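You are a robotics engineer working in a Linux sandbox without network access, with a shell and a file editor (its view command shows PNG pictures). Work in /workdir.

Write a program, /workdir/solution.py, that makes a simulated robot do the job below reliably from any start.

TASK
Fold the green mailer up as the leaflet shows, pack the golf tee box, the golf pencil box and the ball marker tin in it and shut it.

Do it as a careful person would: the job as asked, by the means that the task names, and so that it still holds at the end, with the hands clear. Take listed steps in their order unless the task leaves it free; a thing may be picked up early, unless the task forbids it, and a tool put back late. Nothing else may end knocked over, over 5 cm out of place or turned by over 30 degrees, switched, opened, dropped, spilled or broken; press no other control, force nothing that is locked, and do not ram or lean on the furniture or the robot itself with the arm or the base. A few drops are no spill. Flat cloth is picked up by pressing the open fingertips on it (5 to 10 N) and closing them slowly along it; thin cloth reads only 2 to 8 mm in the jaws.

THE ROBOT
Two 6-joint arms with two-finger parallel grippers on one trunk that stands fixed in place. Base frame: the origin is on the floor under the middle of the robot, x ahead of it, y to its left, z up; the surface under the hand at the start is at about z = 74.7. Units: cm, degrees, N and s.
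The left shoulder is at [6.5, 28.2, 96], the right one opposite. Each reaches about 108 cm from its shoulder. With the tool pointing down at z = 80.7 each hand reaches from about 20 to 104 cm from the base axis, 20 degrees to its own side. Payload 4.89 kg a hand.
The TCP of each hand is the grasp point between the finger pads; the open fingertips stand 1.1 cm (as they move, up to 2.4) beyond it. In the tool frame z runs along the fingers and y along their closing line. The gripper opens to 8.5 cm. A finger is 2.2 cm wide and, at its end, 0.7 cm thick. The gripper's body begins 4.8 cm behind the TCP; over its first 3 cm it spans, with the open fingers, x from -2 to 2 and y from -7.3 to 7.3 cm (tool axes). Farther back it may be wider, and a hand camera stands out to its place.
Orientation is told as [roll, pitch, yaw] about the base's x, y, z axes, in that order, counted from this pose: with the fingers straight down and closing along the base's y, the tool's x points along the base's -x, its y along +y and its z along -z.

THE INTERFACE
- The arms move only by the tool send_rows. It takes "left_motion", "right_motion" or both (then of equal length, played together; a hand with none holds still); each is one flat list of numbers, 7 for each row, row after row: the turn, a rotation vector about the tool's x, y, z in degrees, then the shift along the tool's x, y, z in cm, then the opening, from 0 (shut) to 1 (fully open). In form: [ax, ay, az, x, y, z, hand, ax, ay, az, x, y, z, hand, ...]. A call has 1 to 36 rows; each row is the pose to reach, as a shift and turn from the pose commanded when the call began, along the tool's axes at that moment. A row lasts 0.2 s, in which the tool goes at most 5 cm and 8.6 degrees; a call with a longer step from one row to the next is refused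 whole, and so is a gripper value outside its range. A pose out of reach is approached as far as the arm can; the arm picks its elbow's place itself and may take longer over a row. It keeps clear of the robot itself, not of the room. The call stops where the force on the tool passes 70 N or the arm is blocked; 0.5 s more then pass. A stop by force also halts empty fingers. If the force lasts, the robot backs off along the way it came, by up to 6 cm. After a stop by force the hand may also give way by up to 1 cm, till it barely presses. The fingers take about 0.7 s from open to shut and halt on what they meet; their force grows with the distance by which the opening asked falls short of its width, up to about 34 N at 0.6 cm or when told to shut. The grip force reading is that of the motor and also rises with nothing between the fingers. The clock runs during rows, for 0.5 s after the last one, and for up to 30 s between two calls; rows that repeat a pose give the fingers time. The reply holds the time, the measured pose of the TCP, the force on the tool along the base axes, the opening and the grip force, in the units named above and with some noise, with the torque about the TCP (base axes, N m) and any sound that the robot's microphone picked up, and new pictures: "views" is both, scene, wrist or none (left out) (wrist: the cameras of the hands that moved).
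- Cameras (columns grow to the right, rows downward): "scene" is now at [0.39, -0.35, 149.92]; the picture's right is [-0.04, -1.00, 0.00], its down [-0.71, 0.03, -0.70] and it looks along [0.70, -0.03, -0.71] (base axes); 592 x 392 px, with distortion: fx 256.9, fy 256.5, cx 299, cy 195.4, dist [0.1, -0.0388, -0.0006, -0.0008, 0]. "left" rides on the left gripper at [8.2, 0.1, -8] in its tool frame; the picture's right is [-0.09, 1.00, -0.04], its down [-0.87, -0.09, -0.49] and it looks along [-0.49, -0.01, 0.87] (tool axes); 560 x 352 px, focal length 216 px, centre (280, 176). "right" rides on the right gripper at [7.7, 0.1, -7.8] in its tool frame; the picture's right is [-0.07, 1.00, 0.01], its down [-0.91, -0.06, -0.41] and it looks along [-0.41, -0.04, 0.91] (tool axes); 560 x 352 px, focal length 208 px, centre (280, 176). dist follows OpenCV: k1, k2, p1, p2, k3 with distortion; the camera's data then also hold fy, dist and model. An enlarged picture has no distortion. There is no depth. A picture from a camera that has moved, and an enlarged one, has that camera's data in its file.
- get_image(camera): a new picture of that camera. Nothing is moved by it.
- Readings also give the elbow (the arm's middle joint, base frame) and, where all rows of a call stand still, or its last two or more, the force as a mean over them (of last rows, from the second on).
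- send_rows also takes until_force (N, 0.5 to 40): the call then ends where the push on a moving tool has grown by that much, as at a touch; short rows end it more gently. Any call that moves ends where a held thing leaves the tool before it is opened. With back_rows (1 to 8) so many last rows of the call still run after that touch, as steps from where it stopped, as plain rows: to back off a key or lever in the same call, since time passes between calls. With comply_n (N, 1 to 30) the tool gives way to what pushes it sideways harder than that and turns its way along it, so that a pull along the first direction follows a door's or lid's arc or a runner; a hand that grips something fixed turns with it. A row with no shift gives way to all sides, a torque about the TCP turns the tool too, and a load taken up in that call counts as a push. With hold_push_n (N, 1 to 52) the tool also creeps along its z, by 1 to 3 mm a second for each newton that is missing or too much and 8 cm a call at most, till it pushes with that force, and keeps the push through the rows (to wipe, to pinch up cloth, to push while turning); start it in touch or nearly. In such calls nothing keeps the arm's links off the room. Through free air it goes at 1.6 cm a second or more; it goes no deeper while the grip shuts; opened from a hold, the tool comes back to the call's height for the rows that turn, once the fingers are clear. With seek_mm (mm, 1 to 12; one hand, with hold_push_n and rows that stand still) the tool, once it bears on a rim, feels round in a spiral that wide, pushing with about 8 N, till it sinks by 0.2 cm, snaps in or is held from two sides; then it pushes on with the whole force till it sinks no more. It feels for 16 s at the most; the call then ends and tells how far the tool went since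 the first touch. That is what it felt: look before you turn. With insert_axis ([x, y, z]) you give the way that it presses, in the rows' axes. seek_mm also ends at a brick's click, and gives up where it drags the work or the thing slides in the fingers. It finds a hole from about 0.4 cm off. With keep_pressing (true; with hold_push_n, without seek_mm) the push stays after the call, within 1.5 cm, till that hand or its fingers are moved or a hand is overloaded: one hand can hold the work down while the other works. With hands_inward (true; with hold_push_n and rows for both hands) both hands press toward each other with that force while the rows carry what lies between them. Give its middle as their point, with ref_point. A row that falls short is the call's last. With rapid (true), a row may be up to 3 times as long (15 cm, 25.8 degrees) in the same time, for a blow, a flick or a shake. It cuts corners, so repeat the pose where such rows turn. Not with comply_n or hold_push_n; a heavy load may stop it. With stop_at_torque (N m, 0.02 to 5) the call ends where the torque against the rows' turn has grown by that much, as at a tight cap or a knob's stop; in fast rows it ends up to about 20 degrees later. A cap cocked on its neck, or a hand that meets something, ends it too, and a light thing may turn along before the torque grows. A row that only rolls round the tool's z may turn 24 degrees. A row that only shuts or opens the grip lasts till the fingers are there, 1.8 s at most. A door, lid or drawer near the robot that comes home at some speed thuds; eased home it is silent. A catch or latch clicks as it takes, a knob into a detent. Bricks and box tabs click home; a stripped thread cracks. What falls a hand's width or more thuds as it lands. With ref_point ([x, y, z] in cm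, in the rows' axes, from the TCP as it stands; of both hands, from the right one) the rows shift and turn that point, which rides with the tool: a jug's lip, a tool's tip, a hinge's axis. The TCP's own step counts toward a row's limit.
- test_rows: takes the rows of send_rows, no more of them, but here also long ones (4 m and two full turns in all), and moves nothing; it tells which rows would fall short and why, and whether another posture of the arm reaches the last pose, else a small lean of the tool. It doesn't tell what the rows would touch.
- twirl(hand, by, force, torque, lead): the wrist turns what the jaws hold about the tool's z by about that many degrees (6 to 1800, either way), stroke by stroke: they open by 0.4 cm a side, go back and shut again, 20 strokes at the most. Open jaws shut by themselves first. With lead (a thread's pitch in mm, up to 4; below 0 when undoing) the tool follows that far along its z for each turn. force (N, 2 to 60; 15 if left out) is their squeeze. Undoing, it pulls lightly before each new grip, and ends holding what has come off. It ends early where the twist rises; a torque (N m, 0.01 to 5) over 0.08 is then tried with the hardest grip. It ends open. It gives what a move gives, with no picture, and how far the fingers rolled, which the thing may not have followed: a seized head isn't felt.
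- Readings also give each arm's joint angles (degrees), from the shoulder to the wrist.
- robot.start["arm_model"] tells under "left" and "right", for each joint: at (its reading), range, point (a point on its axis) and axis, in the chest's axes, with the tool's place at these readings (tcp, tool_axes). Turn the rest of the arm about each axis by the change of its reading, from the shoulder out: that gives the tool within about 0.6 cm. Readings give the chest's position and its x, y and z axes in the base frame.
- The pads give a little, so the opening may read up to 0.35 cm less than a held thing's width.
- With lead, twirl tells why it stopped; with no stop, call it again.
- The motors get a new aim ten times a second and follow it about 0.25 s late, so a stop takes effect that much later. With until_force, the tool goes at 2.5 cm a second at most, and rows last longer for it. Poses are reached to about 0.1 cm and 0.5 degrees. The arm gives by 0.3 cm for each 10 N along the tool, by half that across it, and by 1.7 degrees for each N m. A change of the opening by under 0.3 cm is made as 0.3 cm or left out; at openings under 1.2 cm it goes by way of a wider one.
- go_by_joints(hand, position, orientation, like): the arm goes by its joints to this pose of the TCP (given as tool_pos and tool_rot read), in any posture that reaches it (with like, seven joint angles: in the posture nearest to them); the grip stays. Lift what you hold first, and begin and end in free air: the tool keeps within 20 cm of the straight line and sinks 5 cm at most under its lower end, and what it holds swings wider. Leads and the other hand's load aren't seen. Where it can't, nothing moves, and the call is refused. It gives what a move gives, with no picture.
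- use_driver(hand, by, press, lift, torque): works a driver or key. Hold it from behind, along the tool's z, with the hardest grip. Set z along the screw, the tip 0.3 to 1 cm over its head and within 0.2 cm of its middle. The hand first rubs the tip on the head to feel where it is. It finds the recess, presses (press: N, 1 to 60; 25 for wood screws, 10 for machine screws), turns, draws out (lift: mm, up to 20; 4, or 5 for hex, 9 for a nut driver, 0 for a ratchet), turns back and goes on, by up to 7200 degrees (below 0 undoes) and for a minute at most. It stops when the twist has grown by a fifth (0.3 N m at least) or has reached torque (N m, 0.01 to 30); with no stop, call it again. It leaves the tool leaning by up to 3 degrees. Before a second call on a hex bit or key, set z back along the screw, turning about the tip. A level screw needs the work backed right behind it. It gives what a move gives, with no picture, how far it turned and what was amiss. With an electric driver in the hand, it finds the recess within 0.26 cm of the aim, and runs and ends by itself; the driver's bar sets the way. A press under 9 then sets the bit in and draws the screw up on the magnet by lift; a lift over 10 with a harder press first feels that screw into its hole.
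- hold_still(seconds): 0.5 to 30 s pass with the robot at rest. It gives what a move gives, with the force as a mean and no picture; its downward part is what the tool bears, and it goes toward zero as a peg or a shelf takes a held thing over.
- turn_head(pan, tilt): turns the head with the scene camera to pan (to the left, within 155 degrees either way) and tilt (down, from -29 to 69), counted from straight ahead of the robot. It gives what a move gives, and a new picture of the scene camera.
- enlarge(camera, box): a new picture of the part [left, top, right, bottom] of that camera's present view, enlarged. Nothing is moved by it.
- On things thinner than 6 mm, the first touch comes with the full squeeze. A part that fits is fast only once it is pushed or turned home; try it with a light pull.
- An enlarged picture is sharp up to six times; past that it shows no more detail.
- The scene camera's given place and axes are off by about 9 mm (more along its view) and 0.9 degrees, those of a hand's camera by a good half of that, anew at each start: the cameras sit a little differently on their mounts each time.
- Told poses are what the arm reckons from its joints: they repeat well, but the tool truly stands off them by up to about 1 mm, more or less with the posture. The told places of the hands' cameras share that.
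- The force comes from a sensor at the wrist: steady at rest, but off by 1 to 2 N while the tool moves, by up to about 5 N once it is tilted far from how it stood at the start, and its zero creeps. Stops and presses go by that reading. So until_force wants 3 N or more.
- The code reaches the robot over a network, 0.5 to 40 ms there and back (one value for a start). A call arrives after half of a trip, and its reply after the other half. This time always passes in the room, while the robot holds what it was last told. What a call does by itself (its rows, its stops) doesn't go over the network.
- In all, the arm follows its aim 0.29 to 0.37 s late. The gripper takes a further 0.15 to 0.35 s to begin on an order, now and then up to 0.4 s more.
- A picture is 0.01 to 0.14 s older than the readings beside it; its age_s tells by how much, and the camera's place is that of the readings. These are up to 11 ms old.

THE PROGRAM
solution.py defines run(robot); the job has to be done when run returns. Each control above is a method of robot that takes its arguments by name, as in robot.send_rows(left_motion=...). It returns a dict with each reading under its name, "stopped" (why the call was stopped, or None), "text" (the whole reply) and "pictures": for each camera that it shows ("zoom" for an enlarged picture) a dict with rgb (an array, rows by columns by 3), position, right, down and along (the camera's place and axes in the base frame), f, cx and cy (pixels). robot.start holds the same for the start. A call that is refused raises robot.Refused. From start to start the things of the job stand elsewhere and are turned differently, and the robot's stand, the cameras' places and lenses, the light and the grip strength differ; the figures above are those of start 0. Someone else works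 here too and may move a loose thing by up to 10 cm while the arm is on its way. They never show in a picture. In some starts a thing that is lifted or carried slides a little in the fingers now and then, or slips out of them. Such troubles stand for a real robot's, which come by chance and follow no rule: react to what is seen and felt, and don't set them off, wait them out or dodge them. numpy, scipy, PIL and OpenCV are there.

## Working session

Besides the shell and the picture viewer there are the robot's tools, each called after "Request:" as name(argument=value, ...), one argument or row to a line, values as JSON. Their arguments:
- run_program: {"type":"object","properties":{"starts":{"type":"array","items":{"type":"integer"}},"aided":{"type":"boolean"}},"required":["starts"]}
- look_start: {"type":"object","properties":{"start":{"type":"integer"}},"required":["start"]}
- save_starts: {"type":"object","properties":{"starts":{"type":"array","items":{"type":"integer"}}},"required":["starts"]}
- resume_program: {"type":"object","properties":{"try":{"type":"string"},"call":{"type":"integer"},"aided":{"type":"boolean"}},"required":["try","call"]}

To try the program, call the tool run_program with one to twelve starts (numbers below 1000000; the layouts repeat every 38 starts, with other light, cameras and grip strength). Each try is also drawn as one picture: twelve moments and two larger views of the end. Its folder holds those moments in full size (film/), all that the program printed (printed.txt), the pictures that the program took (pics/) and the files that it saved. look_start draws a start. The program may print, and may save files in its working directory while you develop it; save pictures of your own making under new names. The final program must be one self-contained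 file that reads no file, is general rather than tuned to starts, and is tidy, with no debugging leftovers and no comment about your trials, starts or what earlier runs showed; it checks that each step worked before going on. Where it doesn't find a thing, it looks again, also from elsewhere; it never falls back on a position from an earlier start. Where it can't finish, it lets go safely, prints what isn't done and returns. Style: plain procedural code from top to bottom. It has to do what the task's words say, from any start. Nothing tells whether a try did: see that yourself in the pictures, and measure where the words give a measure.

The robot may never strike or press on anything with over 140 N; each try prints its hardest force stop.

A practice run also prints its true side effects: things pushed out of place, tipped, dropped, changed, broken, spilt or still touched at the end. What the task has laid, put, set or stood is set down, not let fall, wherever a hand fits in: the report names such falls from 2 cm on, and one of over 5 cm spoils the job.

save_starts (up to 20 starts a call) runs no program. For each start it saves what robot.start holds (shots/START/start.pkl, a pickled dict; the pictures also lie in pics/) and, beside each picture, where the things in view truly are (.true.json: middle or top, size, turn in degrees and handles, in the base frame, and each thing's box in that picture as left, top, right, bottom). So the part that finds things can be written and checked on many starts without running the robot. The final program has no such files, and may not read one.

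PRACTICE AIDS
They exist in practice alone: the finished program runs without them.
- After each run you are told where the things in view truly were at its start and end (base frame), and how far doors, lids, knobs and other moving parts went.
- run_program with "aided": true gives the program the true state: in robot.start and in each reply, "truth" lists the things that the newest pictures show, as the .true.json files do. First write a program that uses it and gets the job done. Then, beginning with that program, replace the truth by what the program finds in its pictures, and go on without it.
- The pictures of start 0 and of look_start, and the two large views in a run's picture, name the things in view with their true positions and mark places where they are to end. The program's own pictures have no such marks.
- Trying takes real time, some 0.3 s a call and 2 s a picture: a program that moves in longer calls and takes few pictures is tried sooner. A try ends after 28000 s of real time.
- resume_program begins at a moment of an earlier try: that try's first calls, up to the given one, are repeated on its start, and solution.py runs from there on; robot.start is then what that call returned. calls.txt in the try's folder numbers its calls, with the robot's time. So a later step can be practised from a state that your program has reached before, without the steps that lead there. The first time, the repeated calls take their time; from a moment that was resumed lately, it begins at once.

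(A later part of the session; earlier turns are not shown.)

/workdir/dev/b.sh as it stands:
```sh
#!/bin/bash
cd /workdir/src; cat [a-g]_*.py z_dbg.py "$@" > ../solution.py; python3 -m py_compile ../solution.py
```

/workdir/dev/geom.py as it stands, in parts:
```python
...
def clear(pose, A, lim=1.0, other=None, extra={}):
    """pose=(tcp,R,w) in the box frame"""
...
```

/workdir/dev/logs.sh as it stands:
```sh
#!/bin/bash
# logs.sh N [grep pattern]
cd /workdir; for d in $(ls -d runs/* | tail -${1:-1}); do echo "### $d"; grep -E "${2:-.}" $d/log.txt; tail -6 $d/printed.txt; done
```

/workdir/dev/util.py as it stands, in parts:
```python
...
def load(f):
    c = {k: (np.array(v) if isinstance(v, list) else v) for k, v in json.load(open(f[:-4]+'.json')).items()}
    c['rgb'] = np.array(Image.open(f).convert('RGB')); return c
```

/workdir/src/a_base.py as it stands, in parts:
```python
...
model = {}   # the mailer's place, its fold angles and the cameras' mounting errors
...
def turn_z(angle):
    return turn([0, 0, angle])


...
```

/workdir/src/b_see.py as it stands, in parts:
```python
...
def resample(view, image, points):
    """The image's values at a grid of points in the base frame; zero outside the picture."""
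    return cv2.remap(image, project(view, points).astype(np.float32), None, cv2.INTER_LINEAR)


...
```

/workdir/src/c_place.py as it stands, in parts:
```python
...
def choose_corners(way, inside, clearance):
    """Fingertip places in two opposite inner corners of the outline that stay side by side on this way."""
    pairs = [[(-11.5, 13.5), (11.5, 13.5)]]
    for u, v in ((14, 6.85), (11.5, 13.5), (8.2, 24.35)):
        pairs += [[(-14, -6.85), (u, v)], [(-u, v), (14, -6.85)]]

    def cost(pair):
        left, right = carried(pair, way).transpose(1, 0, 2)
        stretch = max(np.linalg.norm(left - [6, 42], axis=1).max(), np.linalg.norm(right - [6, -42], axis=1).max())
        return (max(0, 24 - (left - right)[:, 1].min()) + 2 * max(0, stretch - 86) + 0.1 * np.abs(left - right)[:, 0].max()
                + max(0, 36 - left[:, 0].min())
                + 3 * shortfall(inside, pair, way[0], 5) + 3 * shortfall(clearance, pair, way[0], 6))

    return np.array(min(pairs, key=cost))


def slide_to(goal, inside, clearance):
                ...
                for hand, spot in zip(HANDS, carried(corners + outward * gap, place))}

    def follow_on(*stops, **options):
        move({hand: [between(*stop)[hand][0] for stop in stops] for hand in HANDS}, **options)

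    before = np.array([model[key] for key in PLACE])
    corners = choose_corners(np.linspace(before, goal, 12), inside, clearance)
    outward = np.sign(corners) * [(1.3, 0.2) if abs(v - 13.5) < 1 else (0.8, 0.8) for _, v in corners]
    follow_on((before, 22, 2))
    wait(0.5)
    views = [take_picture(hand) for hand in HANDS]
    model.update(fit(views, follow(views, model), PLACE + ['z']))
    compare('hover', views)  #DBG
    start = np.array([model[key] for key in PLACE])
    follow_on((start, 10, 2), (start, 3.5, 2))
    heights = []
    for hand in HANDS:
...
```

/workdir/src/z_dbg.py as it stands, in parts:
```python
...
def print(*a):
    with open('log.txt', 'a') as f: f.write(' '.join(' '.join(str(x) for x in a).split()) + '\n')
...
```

Request:
run_program(
  starts=[15,17,1,16],
  aided=true,
)

```text
start 15: the program ran to its end; ended at 72 s after 38 calls; force stops 0; side effects: none; picture: runs/031_start15/film.png
truly, at the start (base frame, cm): green mailer middle [82.2, 27.2, 74.6], turned -171.0 degrees; golf tee box middle [75.9, -16.6, 75.8], turned -86.0 degrees; green mailer inside top [82.2, 26.8, 74.7], turned -171.0 degrees; golf pencil box middle [67.8, -21.8, 75.7], turned 75.0 degrees; ball marker tin middle [59.4, -22.3, 75.7], turned -40.0 degrees; green mailer right front ear middle [69.9, 34.5, 74.6], turned to -0.0 degrees (shut 90.0, open 0.0); gift tray middle [68.9, -21.0, 75.0], turned 113.0 degrees; green mailer front wall middle [80.7, 36.4, 74.6], turned to 0.0 degrees (shut 90.0, open 0.0); green mailer right outer wall middle [69.8, 25.3, 74.6], turned to -0.0 degrees (shut 90.0, open 0.0); green mailer right wall top middle [65.9, 24.6, 74.6], turned to 0.0 degrees (shut 90.0, open 0.0); green mailer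 right inner wall middle [62.0, 24.0, 74.6], turned to 0.0 degrees (shut 90.0, open 0.0); green mailer left front ear middle [91.6, 38.0, 74.6], turned to -0.0 degrees (shut 90.0, open 0.0); green mailer right back ear middle [72.7, 16.4, 74.6], turned to 0.0 degrees (shut 90.0, open 0.0); green mailer back wall middle [83.6, 18.0, 74.6], turned to -0.0 degrees (shut 90.0, open 0.0); green mailer left outer wall middle [94.5, 29.1, 74.6], turned to -0.0 degrees (shut 90.0, open 0.0); green mailer left wall top middle [98.5, 29.8, 74.6], turned to 0.0 degrees (shut 90.0, open 0.0)
truly, at the end (base frame, cm): green mailer middle [69.7, 17.2, 74.6], turned -87.0 degrees; golf tee box middle [75.9, -16.6, 75.8], turned -86.0 degrees; green mailer inside top [70.1, 17.2, 74.7], turned -87.0 degrees; golf pencil box middle [67.8, -21.8, 75.7], turned 75.0 degrees; ball marker tin middle [59.4, -22.3, 75.7], turned -40.0 degrees; gift tray middle [68.9, -21.0, 75.0], turned 113.0 degrees; green mailer right inner wall middle [70.9, -3.2, 74.6], turned to 0.0 degrees (shut 90.0, open 0.0); green mailer left inner wall middle [68.4, 37.6, 74.6], turned to 0.0 degrees (shut 90.0, open 0.0); green mailer left wall top middle [68.7, 33.7, 74.6], turned to 0.0 degrees (shut 90.0, open 0.0); green mailer right wall top middle [70.6, 0.8, 74.6], turned to 0.1 degrees (shut 90.0, open 0.0); green mailer left outer wall middle [68.9, 29.7, 74.6], turned to -0.0 degrees (shut 90.0, open 0.0); green mailer left front ear middle [59.8, 27.7, 74.6], turned to 0.0 degrees (shut 90.0, open 0.0); green mailer left back ear middle [78.1, 28.8, 74.6], turned to 0.0 degrees (shut 90.0, open 0.0); green mailer right outer wall middle [70.4, 4.7, 74.6], turned to -0.0 degrees (shut 90.0, open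 0.0); green mailer right front ear middle [61.2, 5.7, 74.6], turned to 0.0 degrees (shut 90.0, open 0.0); green mailer left lid wing middle [87.4, 28.7, 74.6], turned to 0.0 degrees (shut 90.0, open 0.0)
truly, parts that move: green mailer right front ear turns from 90 (shut) to 0 (open) degrees: -0 at the start, -0 to -0 on the way, 0 at the end; green mailer front wall turns from 90 (shut) to 0 (open) degrees: 0 at the start, 0 to 0 on the way, 0 at the end; green mailer right outer wall turns from 90 (shut) to 0 (open) degrees: -0 at the start, -0 to -0 on the way, -0 at the end; green mailer right wall top turns from 90 (shut) to 0 (open) degrees: 0 at the start, 0 to 0.1 on the way, 0.1 at the end; green mailer right inner wall turns from 90 (shut) to 0 (open) degrees: 0 at the start, 0 to 0 on the way, 0 at the end; green mailer left front ear turns from 90 (shut) to 0 (open) degrees: -0 at the start, -0 to 0.1 on the way, 0 at the end; green mailer right back ear turns from 90 (shut) to 0 (open) degrees: 0 at the start, 0 to 0 on the way, -0 at the end; green mailer back wall turns from 90 (shut) to 0 (open) degrees: -0 at the start, -0.1 to -0 on the way, -0 at the end

start 17: the program ran to its end; ended at 89 s after 48 calls; force stops 0; side effects: none; picture: runs/031_start17/film.png
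truly, at the start (base frame, cm): green mailer middle [70.6, 16.7, 76.1], turned -150.0 degrees; golf tee box middle [60.1, -6.1, 77.3], turned -63.0 degrees; green mailer inside top [70.8, 16.4, 76.2], turned -150.0 degrees; golf pencil box middle [53.3, -9.9, 77.1], turned 88.0 degrees; ball marker tin middle [46.0, -12.6, 77.2], turned -78.0 degrees; green mailer right front ear middle [56.5, 19.3, 76.1], turned to -0.0 degrees (shut 90.0, open 0.0); green mailer right lid wing middle [70.6, -4.4, 76.1], turned to 0.0 degrees (shut 90.0, open 0.0); green mailer front wall middle [66.0, 24.8, 76.1], turned to 0.0 degrees (shut 90.0, open 0.0); green mailer tuck flap middle [84.0, -6.9, 76.1], turned to -0.0 degrees (shut 90.0, open 0.0); gift tray middle [51.7, -9.3, 76.5], turned 118.0 degrees; green mailer right outer wall middle [59.7, 10.6, 76.1], turned to -0.0 degrees (shut 90.0, open 0.0); green mailer left front ear middle [75.6, 30.2, 76.1], turned to -0.0 degrees (shut 90.0, open 0.0); green mailer lid middle [79.7, 0.7, 76.1], turned to -0.0 degrees (shut 90.0, open 0.0); green mailer right wall top middle [56.2, 8.6, 76.1], turned to 0.0 degrees (shut 90.0, open 0.0); green mailer right inner wall middle [52.8, 6.7, 76.1], turned to 0.0 degrees (shut 90.0, open 0.0); green mailer right back ear middle [65.5, 3.3, 76.1], turned to 0.0 degrees (shut 90.0, open 0.0)
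truly, at the end (base frame, cm): green mailer middle [72.0, 19.0, 76.1], turned -87.0 degrees; golf tee box middle [60.1, -6.1, 77.3], turned -63.0 degrees; green mailer inside top [72.4, 19.0, 76.3], turned -87.0 degrees; golf pencil box middle [53.3, -9.9, 77.1], turned 88.0 degrees; ball marker tin middle [46.0, -12.6, 77.2], turned -78.0 degrees; gift tray middle [51.7, -9.3, 76.5], turned 118.0 degrees; green mailer right front ear middle [63.5, 7.5, 76.1], turned to 0.1 degrees (shut 90.0, open 0.0); green mailer left inner wall middle [70.8, 39.4, 76.1], turned to 0.1 degrees (shut 90.0, open 0.0); green mailer right inner wall middle [73.3, -1.3, 76.2], turned to 0.5 degrees (shut 90.0, open 0.0); green mailer left wall top middle [71.0, 35.5, 76.1], turned to 0.1 degrees (shut 90.0, open 0.0); green mailer left outer wall middle [71.3, 31.5, 76.1], turned to 0.0 degrees (shut 90.0, open 0.0); green mailer right wall top middle [73.0, 2.6, 76.1], turned to 0.5 degrees (shut 90.0, open 0.0); green mailer left back ear middle [80.5, 30.6, 76.1], turned to 0.0 degrees (shut 90.0, open 0.0); green mailer left front ear middle [62.2, 29.5, 76.1], turned to 0.0 degrees (shut 90.0, open 0.0); green mailer right outer wall middle [72.8, 6.5, 76.1], turned to 0.0 degrees (shut 90.0, open 0.0); green mailer left lid wing middle [89.8, 30.5, 76.1], turned to 0.0 degrees (shut 90.0, open 0.0)
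truly, parts that move: green mailer right front ear turns from 90 (shut) to 0 (open) degrees: -0 at the start, -0 to 0.1 on the way, 0.1 at the end; green mailer right lid wing turns from 90 (shut) to 0 (open) degrees: 0 at the start, 0 to 0.8 on the way, 0.8 at the end; green mailer front wall turns from 90 (shut) to 0 (open) degrees: 0 at the start, -0.1 to 0.3 on the way, 0.2 at the end; green mailer tuck flap turns from 90 (shut) to 0 (open) degrees: -0 at the start, -0 to -0 on the way, -0 at the end; green mailer right outer wall turns from 90 (shut) to 0 (open) degrees: -0 at the start, -0.1 to 0.2 on the way, 0 at the end; green mailer left front ear turns from 90 (shut) to 0 (open) degrees: -0 at the start, -0 to 1.2 on the way, 0 at the end; green mailer lid turns from 90 (shut) to 0 (open) degrees: -0 at the start, -0.1 to 0.3 on the way, 0.3 at the end; green mailer right wall top turns from 90 (shut) to 0 (open) degrees: 0 at the start, 0 to 0.5 on the way, 0.5 at the end

start 1: the program ran to its end; ended at 45 s after 28 calls; force stops 0; side effects: none; picture: runs/031_start1/film.png
truly, at the start (base frame, cm): green mailer middle [36.1, 13.9, 76.1], turned -72.0 degrees; golf tee box middle [41.9, -16.2, 77.4], turned 19.0 degrees; green mailer inside top [36.5, 14.0, 76.3], turned -72.0 degrees; golf pencil box middle [43.0, -23.9, 77.1], turned 21.0 degrees; ball marker tin middle [44.3, -32.2, 77.2], turned 31.0 degrees; green mailer tuck flap middle [62.0, 22.1, 76.1], turned to -0.0 degrees (shut 90.0, open 0.0); green mailer lid middle [53.7, 19.5, 76.1], turned to -0.0 degrees (shut 90.0, open 0.0); green mailer right lid wing middle [56.8, 9.5, 76.1], turned to 0.0 degrees (shut 90.0, open 0.0); green mailer left lid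 wing middle [50.5, 29.4, 76.1], turned to 0.0 degrees (shut 90.0, open 0.0); green mailer back wall middle [45.0, 16.7, 76.1], turned to -0.0 degrees (shut 90.0, open 0.0); green mailer right back ear middle [48.1, 6.2, 76.1], turned to -0.0 degrees (shut 90.0, open 0.0); green mailer left back ear middle [41.5, 27.2, 76.1], turned to 0.0 degrees (shut 90.0, open 0.0); mailer leaflet middle [87.5, 16.7, 89.3], turned -96.0 degrees; gift tray middle [43.3, -25.3, 76.5], turned 177.0 degrees; green mailer right outer wall middle [39.8, 2.0, 76.1], turned to -0.0 degrees (shut 90.0, open 0.0); green mailer left outer wall middle [32.3, 25.8, 76.1], turned to -0.0 degrees (shut 90.0, open 0.0)
truly, at the end (base frame, cm): green mailer middle [46.9, 19.0, 76.1], turned -96.0 degrees; golf tee box middle [41.9, -16.2, 77.4], turned 19.0 degrees; green mailer inside top [47.3, 18.9, 76.3], turned -96.0 degrees; golf pencil box middle [43.0, -23.9, 77.1], turned 21.0 degrees; ball marker tin middle [44.3, -32.2, 77.2], turned 31.0 degrees; gift tray middle [43.3, -25.3, 76.5], turned 177.0 degrees; green mailer left inner wall middle [49.2, 39.3, 76.1], turned to 0.0 degrees (shut 90.0, open 0.0); green mailer left wall top middle [48.7, 35.4, 76.1], turned to 0.0 degrees (shut 90.0, open 0.0); green mailer right inner wall middle [44.6, -1.3, 76.1], turned to 0.0 degrees (shut 90.0, open 0.0); green mailer left outer wall middle [48.3, 31.4, 76.1], turned to 0.0 degrees (shut 90.0, open 0.0); green mailer left back ear middle [57.2, 28.9, 76.2], turned to 0.9 degrees (shut 90.0, open 0.0); green mailer left front ear middle [39.0, 31.0, 76.1], turned to 0.0 degrees (shut 90.0, open 0.0); green mailer right wall top middle [45.0, 2.6, 76.1], turned to 0.0 degrees (shut 90.0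, open 0.0); green mailer left lid wing middle [66.3, 27.3, 76.1], turned to 0.0 degrees (shut 90.0, open 0.0); green mailer right outer wall middle [45.5, 6.6, 76.1], turned to -0.0 degrees (shut 90.0, open 0.0); green mailer back wall middle [56.1, 17.9, 76.1], turned to -0.0 degrees (shut 90.0, open 0.0)
truly, parts that move: green mailer tuck flap turns from 90 (shut) to 0 (open) degrees: -0 at the start, -0 to -0 on the way, -0 at the end; green mailer lid turns from 90 (shut) to 0 (open) degrees: -0 at the start, -0 to -0 on the way, -0 at the end; green mailer right lid wing turns from 90 (shut) to 0 (open) degrees: 0 at the start, 0 to 0 on the way, 0 at the end; green mailer left lid wing turns from 90 (shut) to 0 (open) degrees: 0 at the start, 0 to 0 on the way, 0 at the end; green mailer back wall turns from 90 (shut) to 0 (open) degrees: -0 at the start, -0 to -0 on the way, -0 at the end; green mailer right back ear turns from 90 (shut) to 0 (open) degrees: -0 at the start, -0 to -0 on the way, 0 at the end; green mailer left back ear turns from 90 (shut) to 0 (open) degrees: 0 at the start, 0 to 1.5 on the way, 0.9 at the end; green mailer right outer wall turns from 90 (shut) to 0 (open) degrees: -0 at the start, -0 to -0 on the way, -0 at the end

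start 16: the program ran to its end; ended at 47 s after 28 calls; force stops 0; side effects: none; picture: runs/031_start16/film.png
truly, at the start (base frame, cm): green mailer middle [75.5, 27.6, 74.8], turned -74.0 degrees; golf tee box middle [68.7, -9.7, 76.0], turned 0.0 degrees; green mailer inside top [75.8, 27.7, 74.9], turned -74.0 degrees; golf pencil box middle [68.4, -18.9, 75.9], turned 142.0 degrees; ball marker tin middle [65.7, -28.8, 75.9], turned 180.0 degrees; green mailer front wall middle [66.6, 25.0, 74.8], turned to 0.0 degrees (shut 90.0, open 0.0); green mailer left front ear middle [63.6, 35.6, 74.8], turned to -0.0 degrees (shut 90.0, open 0.0); green mailer right front ear middle [69.7, 14.4, 74.8], turned to -0.0 degrees (shut 90.0, open 0.0); green mailer left outer wall middle [72.0, 39.6, 74.8], turned to -0.0 degrees (shut 90.0, open 0.0); green mailer right outer wall middle [78.9, 15.6, 74.8], turned to -0.0 degrees (shut 90.0, open 0.0); gift tray middle [67.4, -18.5, 75.2], turned -178.0 degrees; green mailer left wall top middle [70.8, 43.4, 74.8], turned to 0.0 degrees (shut 90.0, open 0.0); green mailer right wall top middle [80.1, 11.7, 74.8], turned to 0.0 degrees (shut 90.0, open 0.0); green mailer left inner wall middle [69.8, 47.2, 74.8], turned to 0.0 degrees (shut 90.0, open 0.0); green mailer back wall middle [84.4, 30.2, 74.8], turned to -0.0 degrees (shut 90.0, open 0.0); green mailer right inner wall middle [81.2, 8.0, 74.8], turned to 0.0 degrees (shut 90.0, open 0.0)
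truly, at the end (base frame, cm): green mailer middle [65.0, 24.0, 74.8], turned -89.0 degrees; golf tee box middle [68.7, -9.7, 76.0], turned 0.0 degrees; green mailer inside top [65.4, 24.0, 74.9], turned -89.0 degrees; golf pencil box middle [68.4, -18.9, 75.9], turned 142.0 degrees; ball marker tin middle [65.7, -28.8, 75.9], turned 180.0 degrees; gift tray middle [67.4, -18.5, 75.2], turned -178.0 degrees; green mailer left inner wall middle [64.5, 44.4, 74.8], turned to -0.0 degrees (shut 90.0, open 0.0); green mailer left wall top middle [64.6, 40.5, 74.8], turned to 0.0 degrees (shut 90.0, open 0.0); green mailer right inner wall middle [65.5, 3.6, 74.8], turned to 0.0 degrees (shut 90.0, open 0.0); green mailer left outer wall middle [64.7, 36.5, 74.8], turned to 0.0 degrees (shut 90.0, open 0.0); green mailer left front ear middle [55.5, 34.8, 74.8], turned to 0.0 degrees (shut 90.0, open 0.0); green mailer left back ear middle [73.8, 35.2, 74.8], turned to 0.7 degrees (shut 90.0, open 0.0); green mailer right wall top middle [65.4, 7.5, 74.8], turned to 0.0 degrees (shut 90.0, open 0.0); green mailer right outer wall middle [65.3, 11.5, 74.8], turned to -0.0 degrees (shut 90.0, open 0.0); green mailer left lid wing middle [83.1, 34.9, 74.8], turned to 0.0 degrees (shut 90.0, open 0.0); green mailer front wall middle [55.7, 23.8, 74.8], turned to 0.2 degrees (shut 90.0, open 0.0)
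truly, parts that move: green mailer front wall turns from 90 (shut) to 0 (open) degrees: 0 at the start, 0 to 0.2 on the way, 0.2 at the end; green mailer left front ear turns from 90 (shut) to 0 (open) degrees: -0 at the start, -0 to -0 on the way, 0 at the end; green mailer right front ear turns from 90 (shut) to 0 (open) degrees: -0 at the start, -0 to 0.1 on the way, 0.1 at the end; green mailer left outer wall turns from 90 (shut) to 0 (open) degrees: -0 at the start, -0 to -0 on the way, 0 at the end; green mailer right outer wall turns from 90 (shut) to 0 (open) degrees: -0 at the start, -0 to -0 on the way, -0 at the end; green mailer left wall top turns from 90 (shut) to 0 (open) degrees: 0 at the start, 0 to 0 on the way, 0 at the end; green mailer right wall top turns from 90 (shut) to 0 (open) degrees: 0 at the start, 0 to 0 on the way, 0 at the end; green mailer left inner wall turns from 90 (shut) to 0 (open) degrees: 0 at the start, 0 to 0 on the way, -0 at the end
```

```bash
cd /workdir; dev/logs.sh 4; python3 - <<'EOF'
import pickle,glob,cv2,numpy as np
rows=[]
for f in sorted(glob.glob('/workdir/runs/*/items*.pkl'))[-4:]:
    V=pickle.load(open(f,'rb'))[0]; rows.append(np.vstack([cv2.resize(V[1]['rgb'],(400,260)),V[2]['rgb'][:300,80:480]]))
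cv2.imwrite('/workdir/pics/s.png',np.hstack(rows)[...,::-1])
EOF
```

```text
### runs/031_start1
via [[47.0, 19.0, -96.0]] #2 L0.00 F1,0,-0 R0.00 F-0,-0,0 M-0.4,-1.7,1 t0
hover #6 t8 at 36.3,13.8,-72.0 ag 0.93 err -0.18,-0.13,0.0 z0.23
touch [0.14 0.19] z 75.91 [[-14.0, 6.85], [14.0, -6.85]] #9 L0.00 F0,-1,0 R0.00 F-0,-0,0 M-0.2,-0.1,0 t0
caged #10 L0.00 F-7,4,0 R0.00 F7,-6,2 M-0.0,-0.3,0 t0
slid #11 L0.00 F-6,4,0 R0.00 F7,-3,1 M0.0,-0.1,0 t0
cal #23 t40 at 46.9,18.9,-96.3 ag 0.89 err -0.07,-0.04,0.3 z0.09
### runs/031_start15
via [[75.0, 23.0, -128.0], [69.0, 18.0, -86.0]] #2 L0.00 F-0,0,0 R0.00 F-1,0,-0 M-1.0,0.4,-0 t0
>>#3 left hand out of reach, approached as far as the arm can: row 14 (row 14: joint 3 at its end (1 is at the shoulder); short by 1.2 cm and 2.0 degrees)
hover #6 t8 at 82.5,27.5,-171.4 ag 0.91 err 0.34,0.27,0.4 z0.22
touch [0.24 0.16] z 74.34 [[-14.0, -6.85], [11.5, 13.5]] #9 L0.00 F-0,0,0 R0.00 F0,0,1 M0.3,0.3,0 t0
caged #10 L0.00 F-5,-3,2 R0.00 F4,0,6 M0.2,0.1,0 t0
slid #11 L0.00 F-1,-0,1 R0.00 F1,-3,7 M0.5,-0.1,-1 t0
hover #16 t31 at 74.7,22.4,-129.5 ag 0.93 err 0.53,0.27,0.5 z0.11
touch [0.12 0.05] z 74.34 [[-14.0, -6.85], [14.0, 6.85]] #19 L0.00 F-0,0,1 R0.00 F-0,0,1 M0.5,0.3,1 t0
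caged #20 L0.00 F-5,-3,-0 R0.00 F4,2,6 M0.2,0.2,-0 t0
slid #21 L0.00 F-1,1,-0 R0.00 F2,-3,6 M0.4,0.4,-1 t0
cal #33 t66 at 69.7,17.3,-86.2 ag 0.88 err 0.11,0.03,-0.8 z0.06
### runs/031_start16
via [[65.0, 24.0, -88.0]] #2 L0.00 F0,0,0 R0.00 F-0,0,-0 M1.9,1.2,-1 t0
hover #6 t9 at 75.9,27.4,-74.3 ag 0.88 err -0.26,-0.37,0.3 z0.94
touch [0.83 0.88] z 74.49 [[-14.0, 6.85], [14.0, -6.85]] #9 L0.00 F-0,-0,1 R0.00 F0,0,1 M-0.3,-0.4,0 t0
caged #10 L0.00 F-10,5,1 R0.00 F10,-6,1 M0.0,-0.4,1 t0
slid #11 L0.00 F-7,3,1 R0.00 F8,-3,2 M0.0,0.0,0 t0
cal #23 t42 at 64.9,24.0,-88.5 ag 0.92 err 0.01,0.07,-0.5 z0.11
### runs/031_start17
via [[80.0, 30.0, -134.0], [76.0, 24.0, -110.0], [72.0, 19.0, -86.0]] #2 L0.00 F-0,0,0 R0.00 F0,0,-1 M0.7,-1.1,0 t0
hover #6 t8 at 70.8,17.0,-150.3 ag 0.92 err 0.32,0.11,0.3 z0.24
touch [0.21 0.3 ] z 75.87 [[-14.0, -6.85], [11.5, 13.5]] #9 L0.00 F-0,-0,2 R0.00 F0,0,1 M0.3,0.1,0 t0
caged #10 L0.00 F-6,-5,0 R0.00 F9,3,5 M0.1,-0.1,0 t0
slid #11 L0.00 F-2,-2,0 R0.00 F4,3,2 M0.2,-0.0,0 t0
>>#12 right hand out of reach, approached as far as the arm can: row 5 (row 5: joint 3 at its end (1 is at the shoulder); short by 2.9 cm and 0.0 degrees)
hover #16 t31 at 79.4,28.6,-132.6 ag 0.95 err 0.36,0.07,-0.4 z0.07
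touch [0.01 0.12] z 75.84 [[-14.0, -6.85], [14.0, 6.85]] #19 L0.00 F-0,0,1 R0.00 F1,0,1 M0.4,0.1,-0 t0
caged #20 L0.00 F-9,-5,1 R0.00 F12,8,5 M-0.1,-0.0,-1 t0
slid #21 L0.00 F-9,-4,1 R0.00 F6,2,4 M0.0,0.2,-1 t0
hover #26 t51 at 76.3,24.5,-110.0 ag 0.93 err 0.36,-0.08,0.0 z0.29
touch [0.23 0.35] z 75.83 [[-14.0, 6.85], [14.0, -6.85]] #29 L0.00 F-1,-0,1 R0.00 F0,-0,2 M0.4,-0.1,0 t0
caged #30 L0.00 F-7,4,1 R0.00 F8,-6,5 M0.0,0.0,0 t0
slid #31 L0.00 F-7,4,1 R0.00 F4,-5,5 M-0.1,0.0,0 t0
cal #43 t83 at 72.2,19.1,-86.5 ag 0.86 err 0.11,-0.16,-0.5 z0.07
```

View /workdir/pics/s.png

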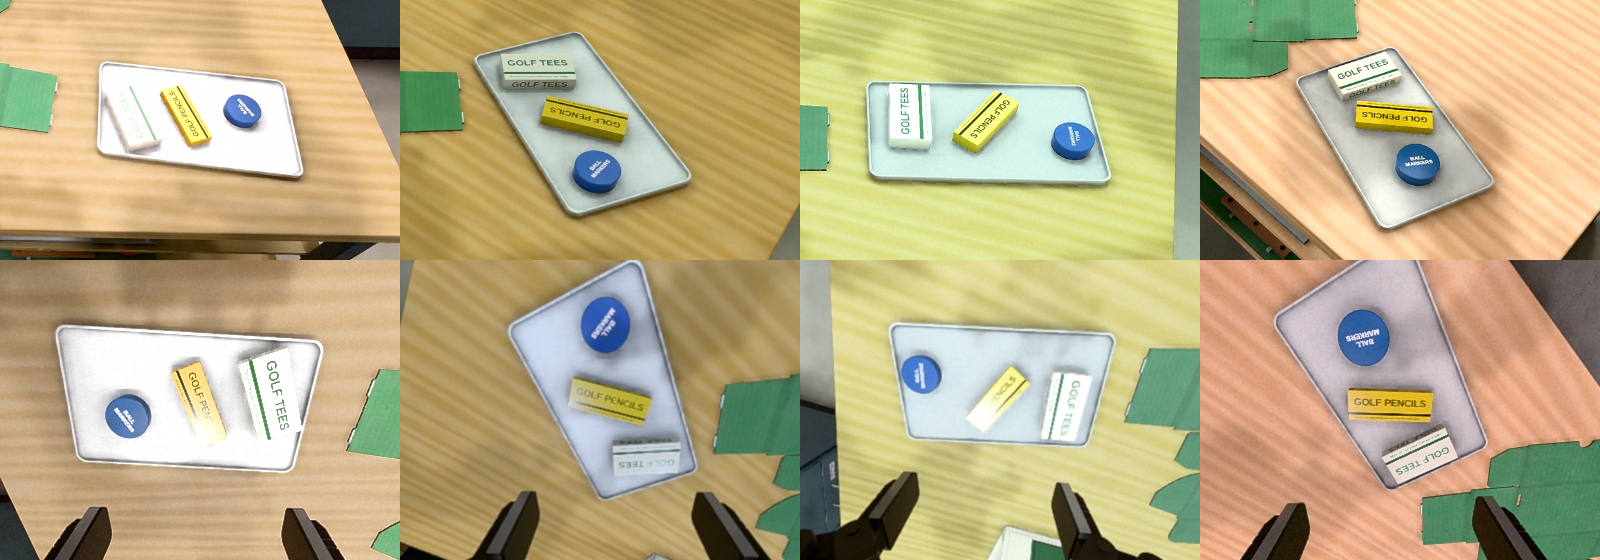

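```bash
cd /workdir/src; sed -i 's/(-11.5, 13.5), (11.5, 13.5)/(-11.7, 13.5), (11.7, 13.5)/; s/((14, 6.85), (11.5, 13.5), (8.2, 24.35))/((14.28, 6.88), (11.7, 13.5), (8.45, 24.4))/; s/\[(-14, -6.85), (u, v)\], \[(-u, v), (14, -6.85)\]/[(-14.28, -6.88), (u, v)], [(-u, v), (14.28, -6.88)]/; s/follow_on((before, 22, 2))/follow_on((before, 19, 2))/' c_place.py
cd ../dev; cat > t3.py <<'EOF'
import pickle, glob
for f in 'a_base', 'b_see': exec(open('../src/%s.py' % f).read())
rows = []
for f in sorted(glob.glob('/workdir/runs/031*/items*.pkl')):
    V, m, (T,), _, _ = pickle.load(open(f, 'rb')); model.clear(); model.update(m); r = []
    for n in ('golf tee box', 'golf pencil box'):
        t = T[n]; L, W, H = t['size']; print(t['size'], t['foot_top_z'][0]-m['z'])
        b, a = np.mgrid[.7:-.7:140j, -.6:.6:300j]; X = np.dstack([a*L, b*W, 0*a]) @ turn_z(t['yaw']).T + [*t['centre'][:2], t['foot_top_z'][1]-.08]
        for v in V[1:]:
            im = resample(v, v['rgb'], X); cv2.rectangle(im, (25, 20), (275, 120), (255, 0, 255)); r.append(im)
    rows.append(np.hstack(r))
cv2.imwrite('/workdir/pics/s.png', np.vstack(rows)[..., ::-1])
EOF
python3 t3.py
```

```text
[9.2, 4.9, 1.9] 0.48904249091758345
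[9.1, 3.3, 1.5] 0.48904249091758345
[9.1, 4.9, 1.9] 0.5590462057964345
[10.0, 3.6, 1.7] 0.5590462057964345
[9.1, 4.9, 1.9] 0.6090424909175596
[9.3, 3.4, 1.6] 0.6090424909175596
[8.9, 4.8, 1.8] 0.5690350611541817
[10.0, 3.6, 1.5] 0.5690350611541817
```

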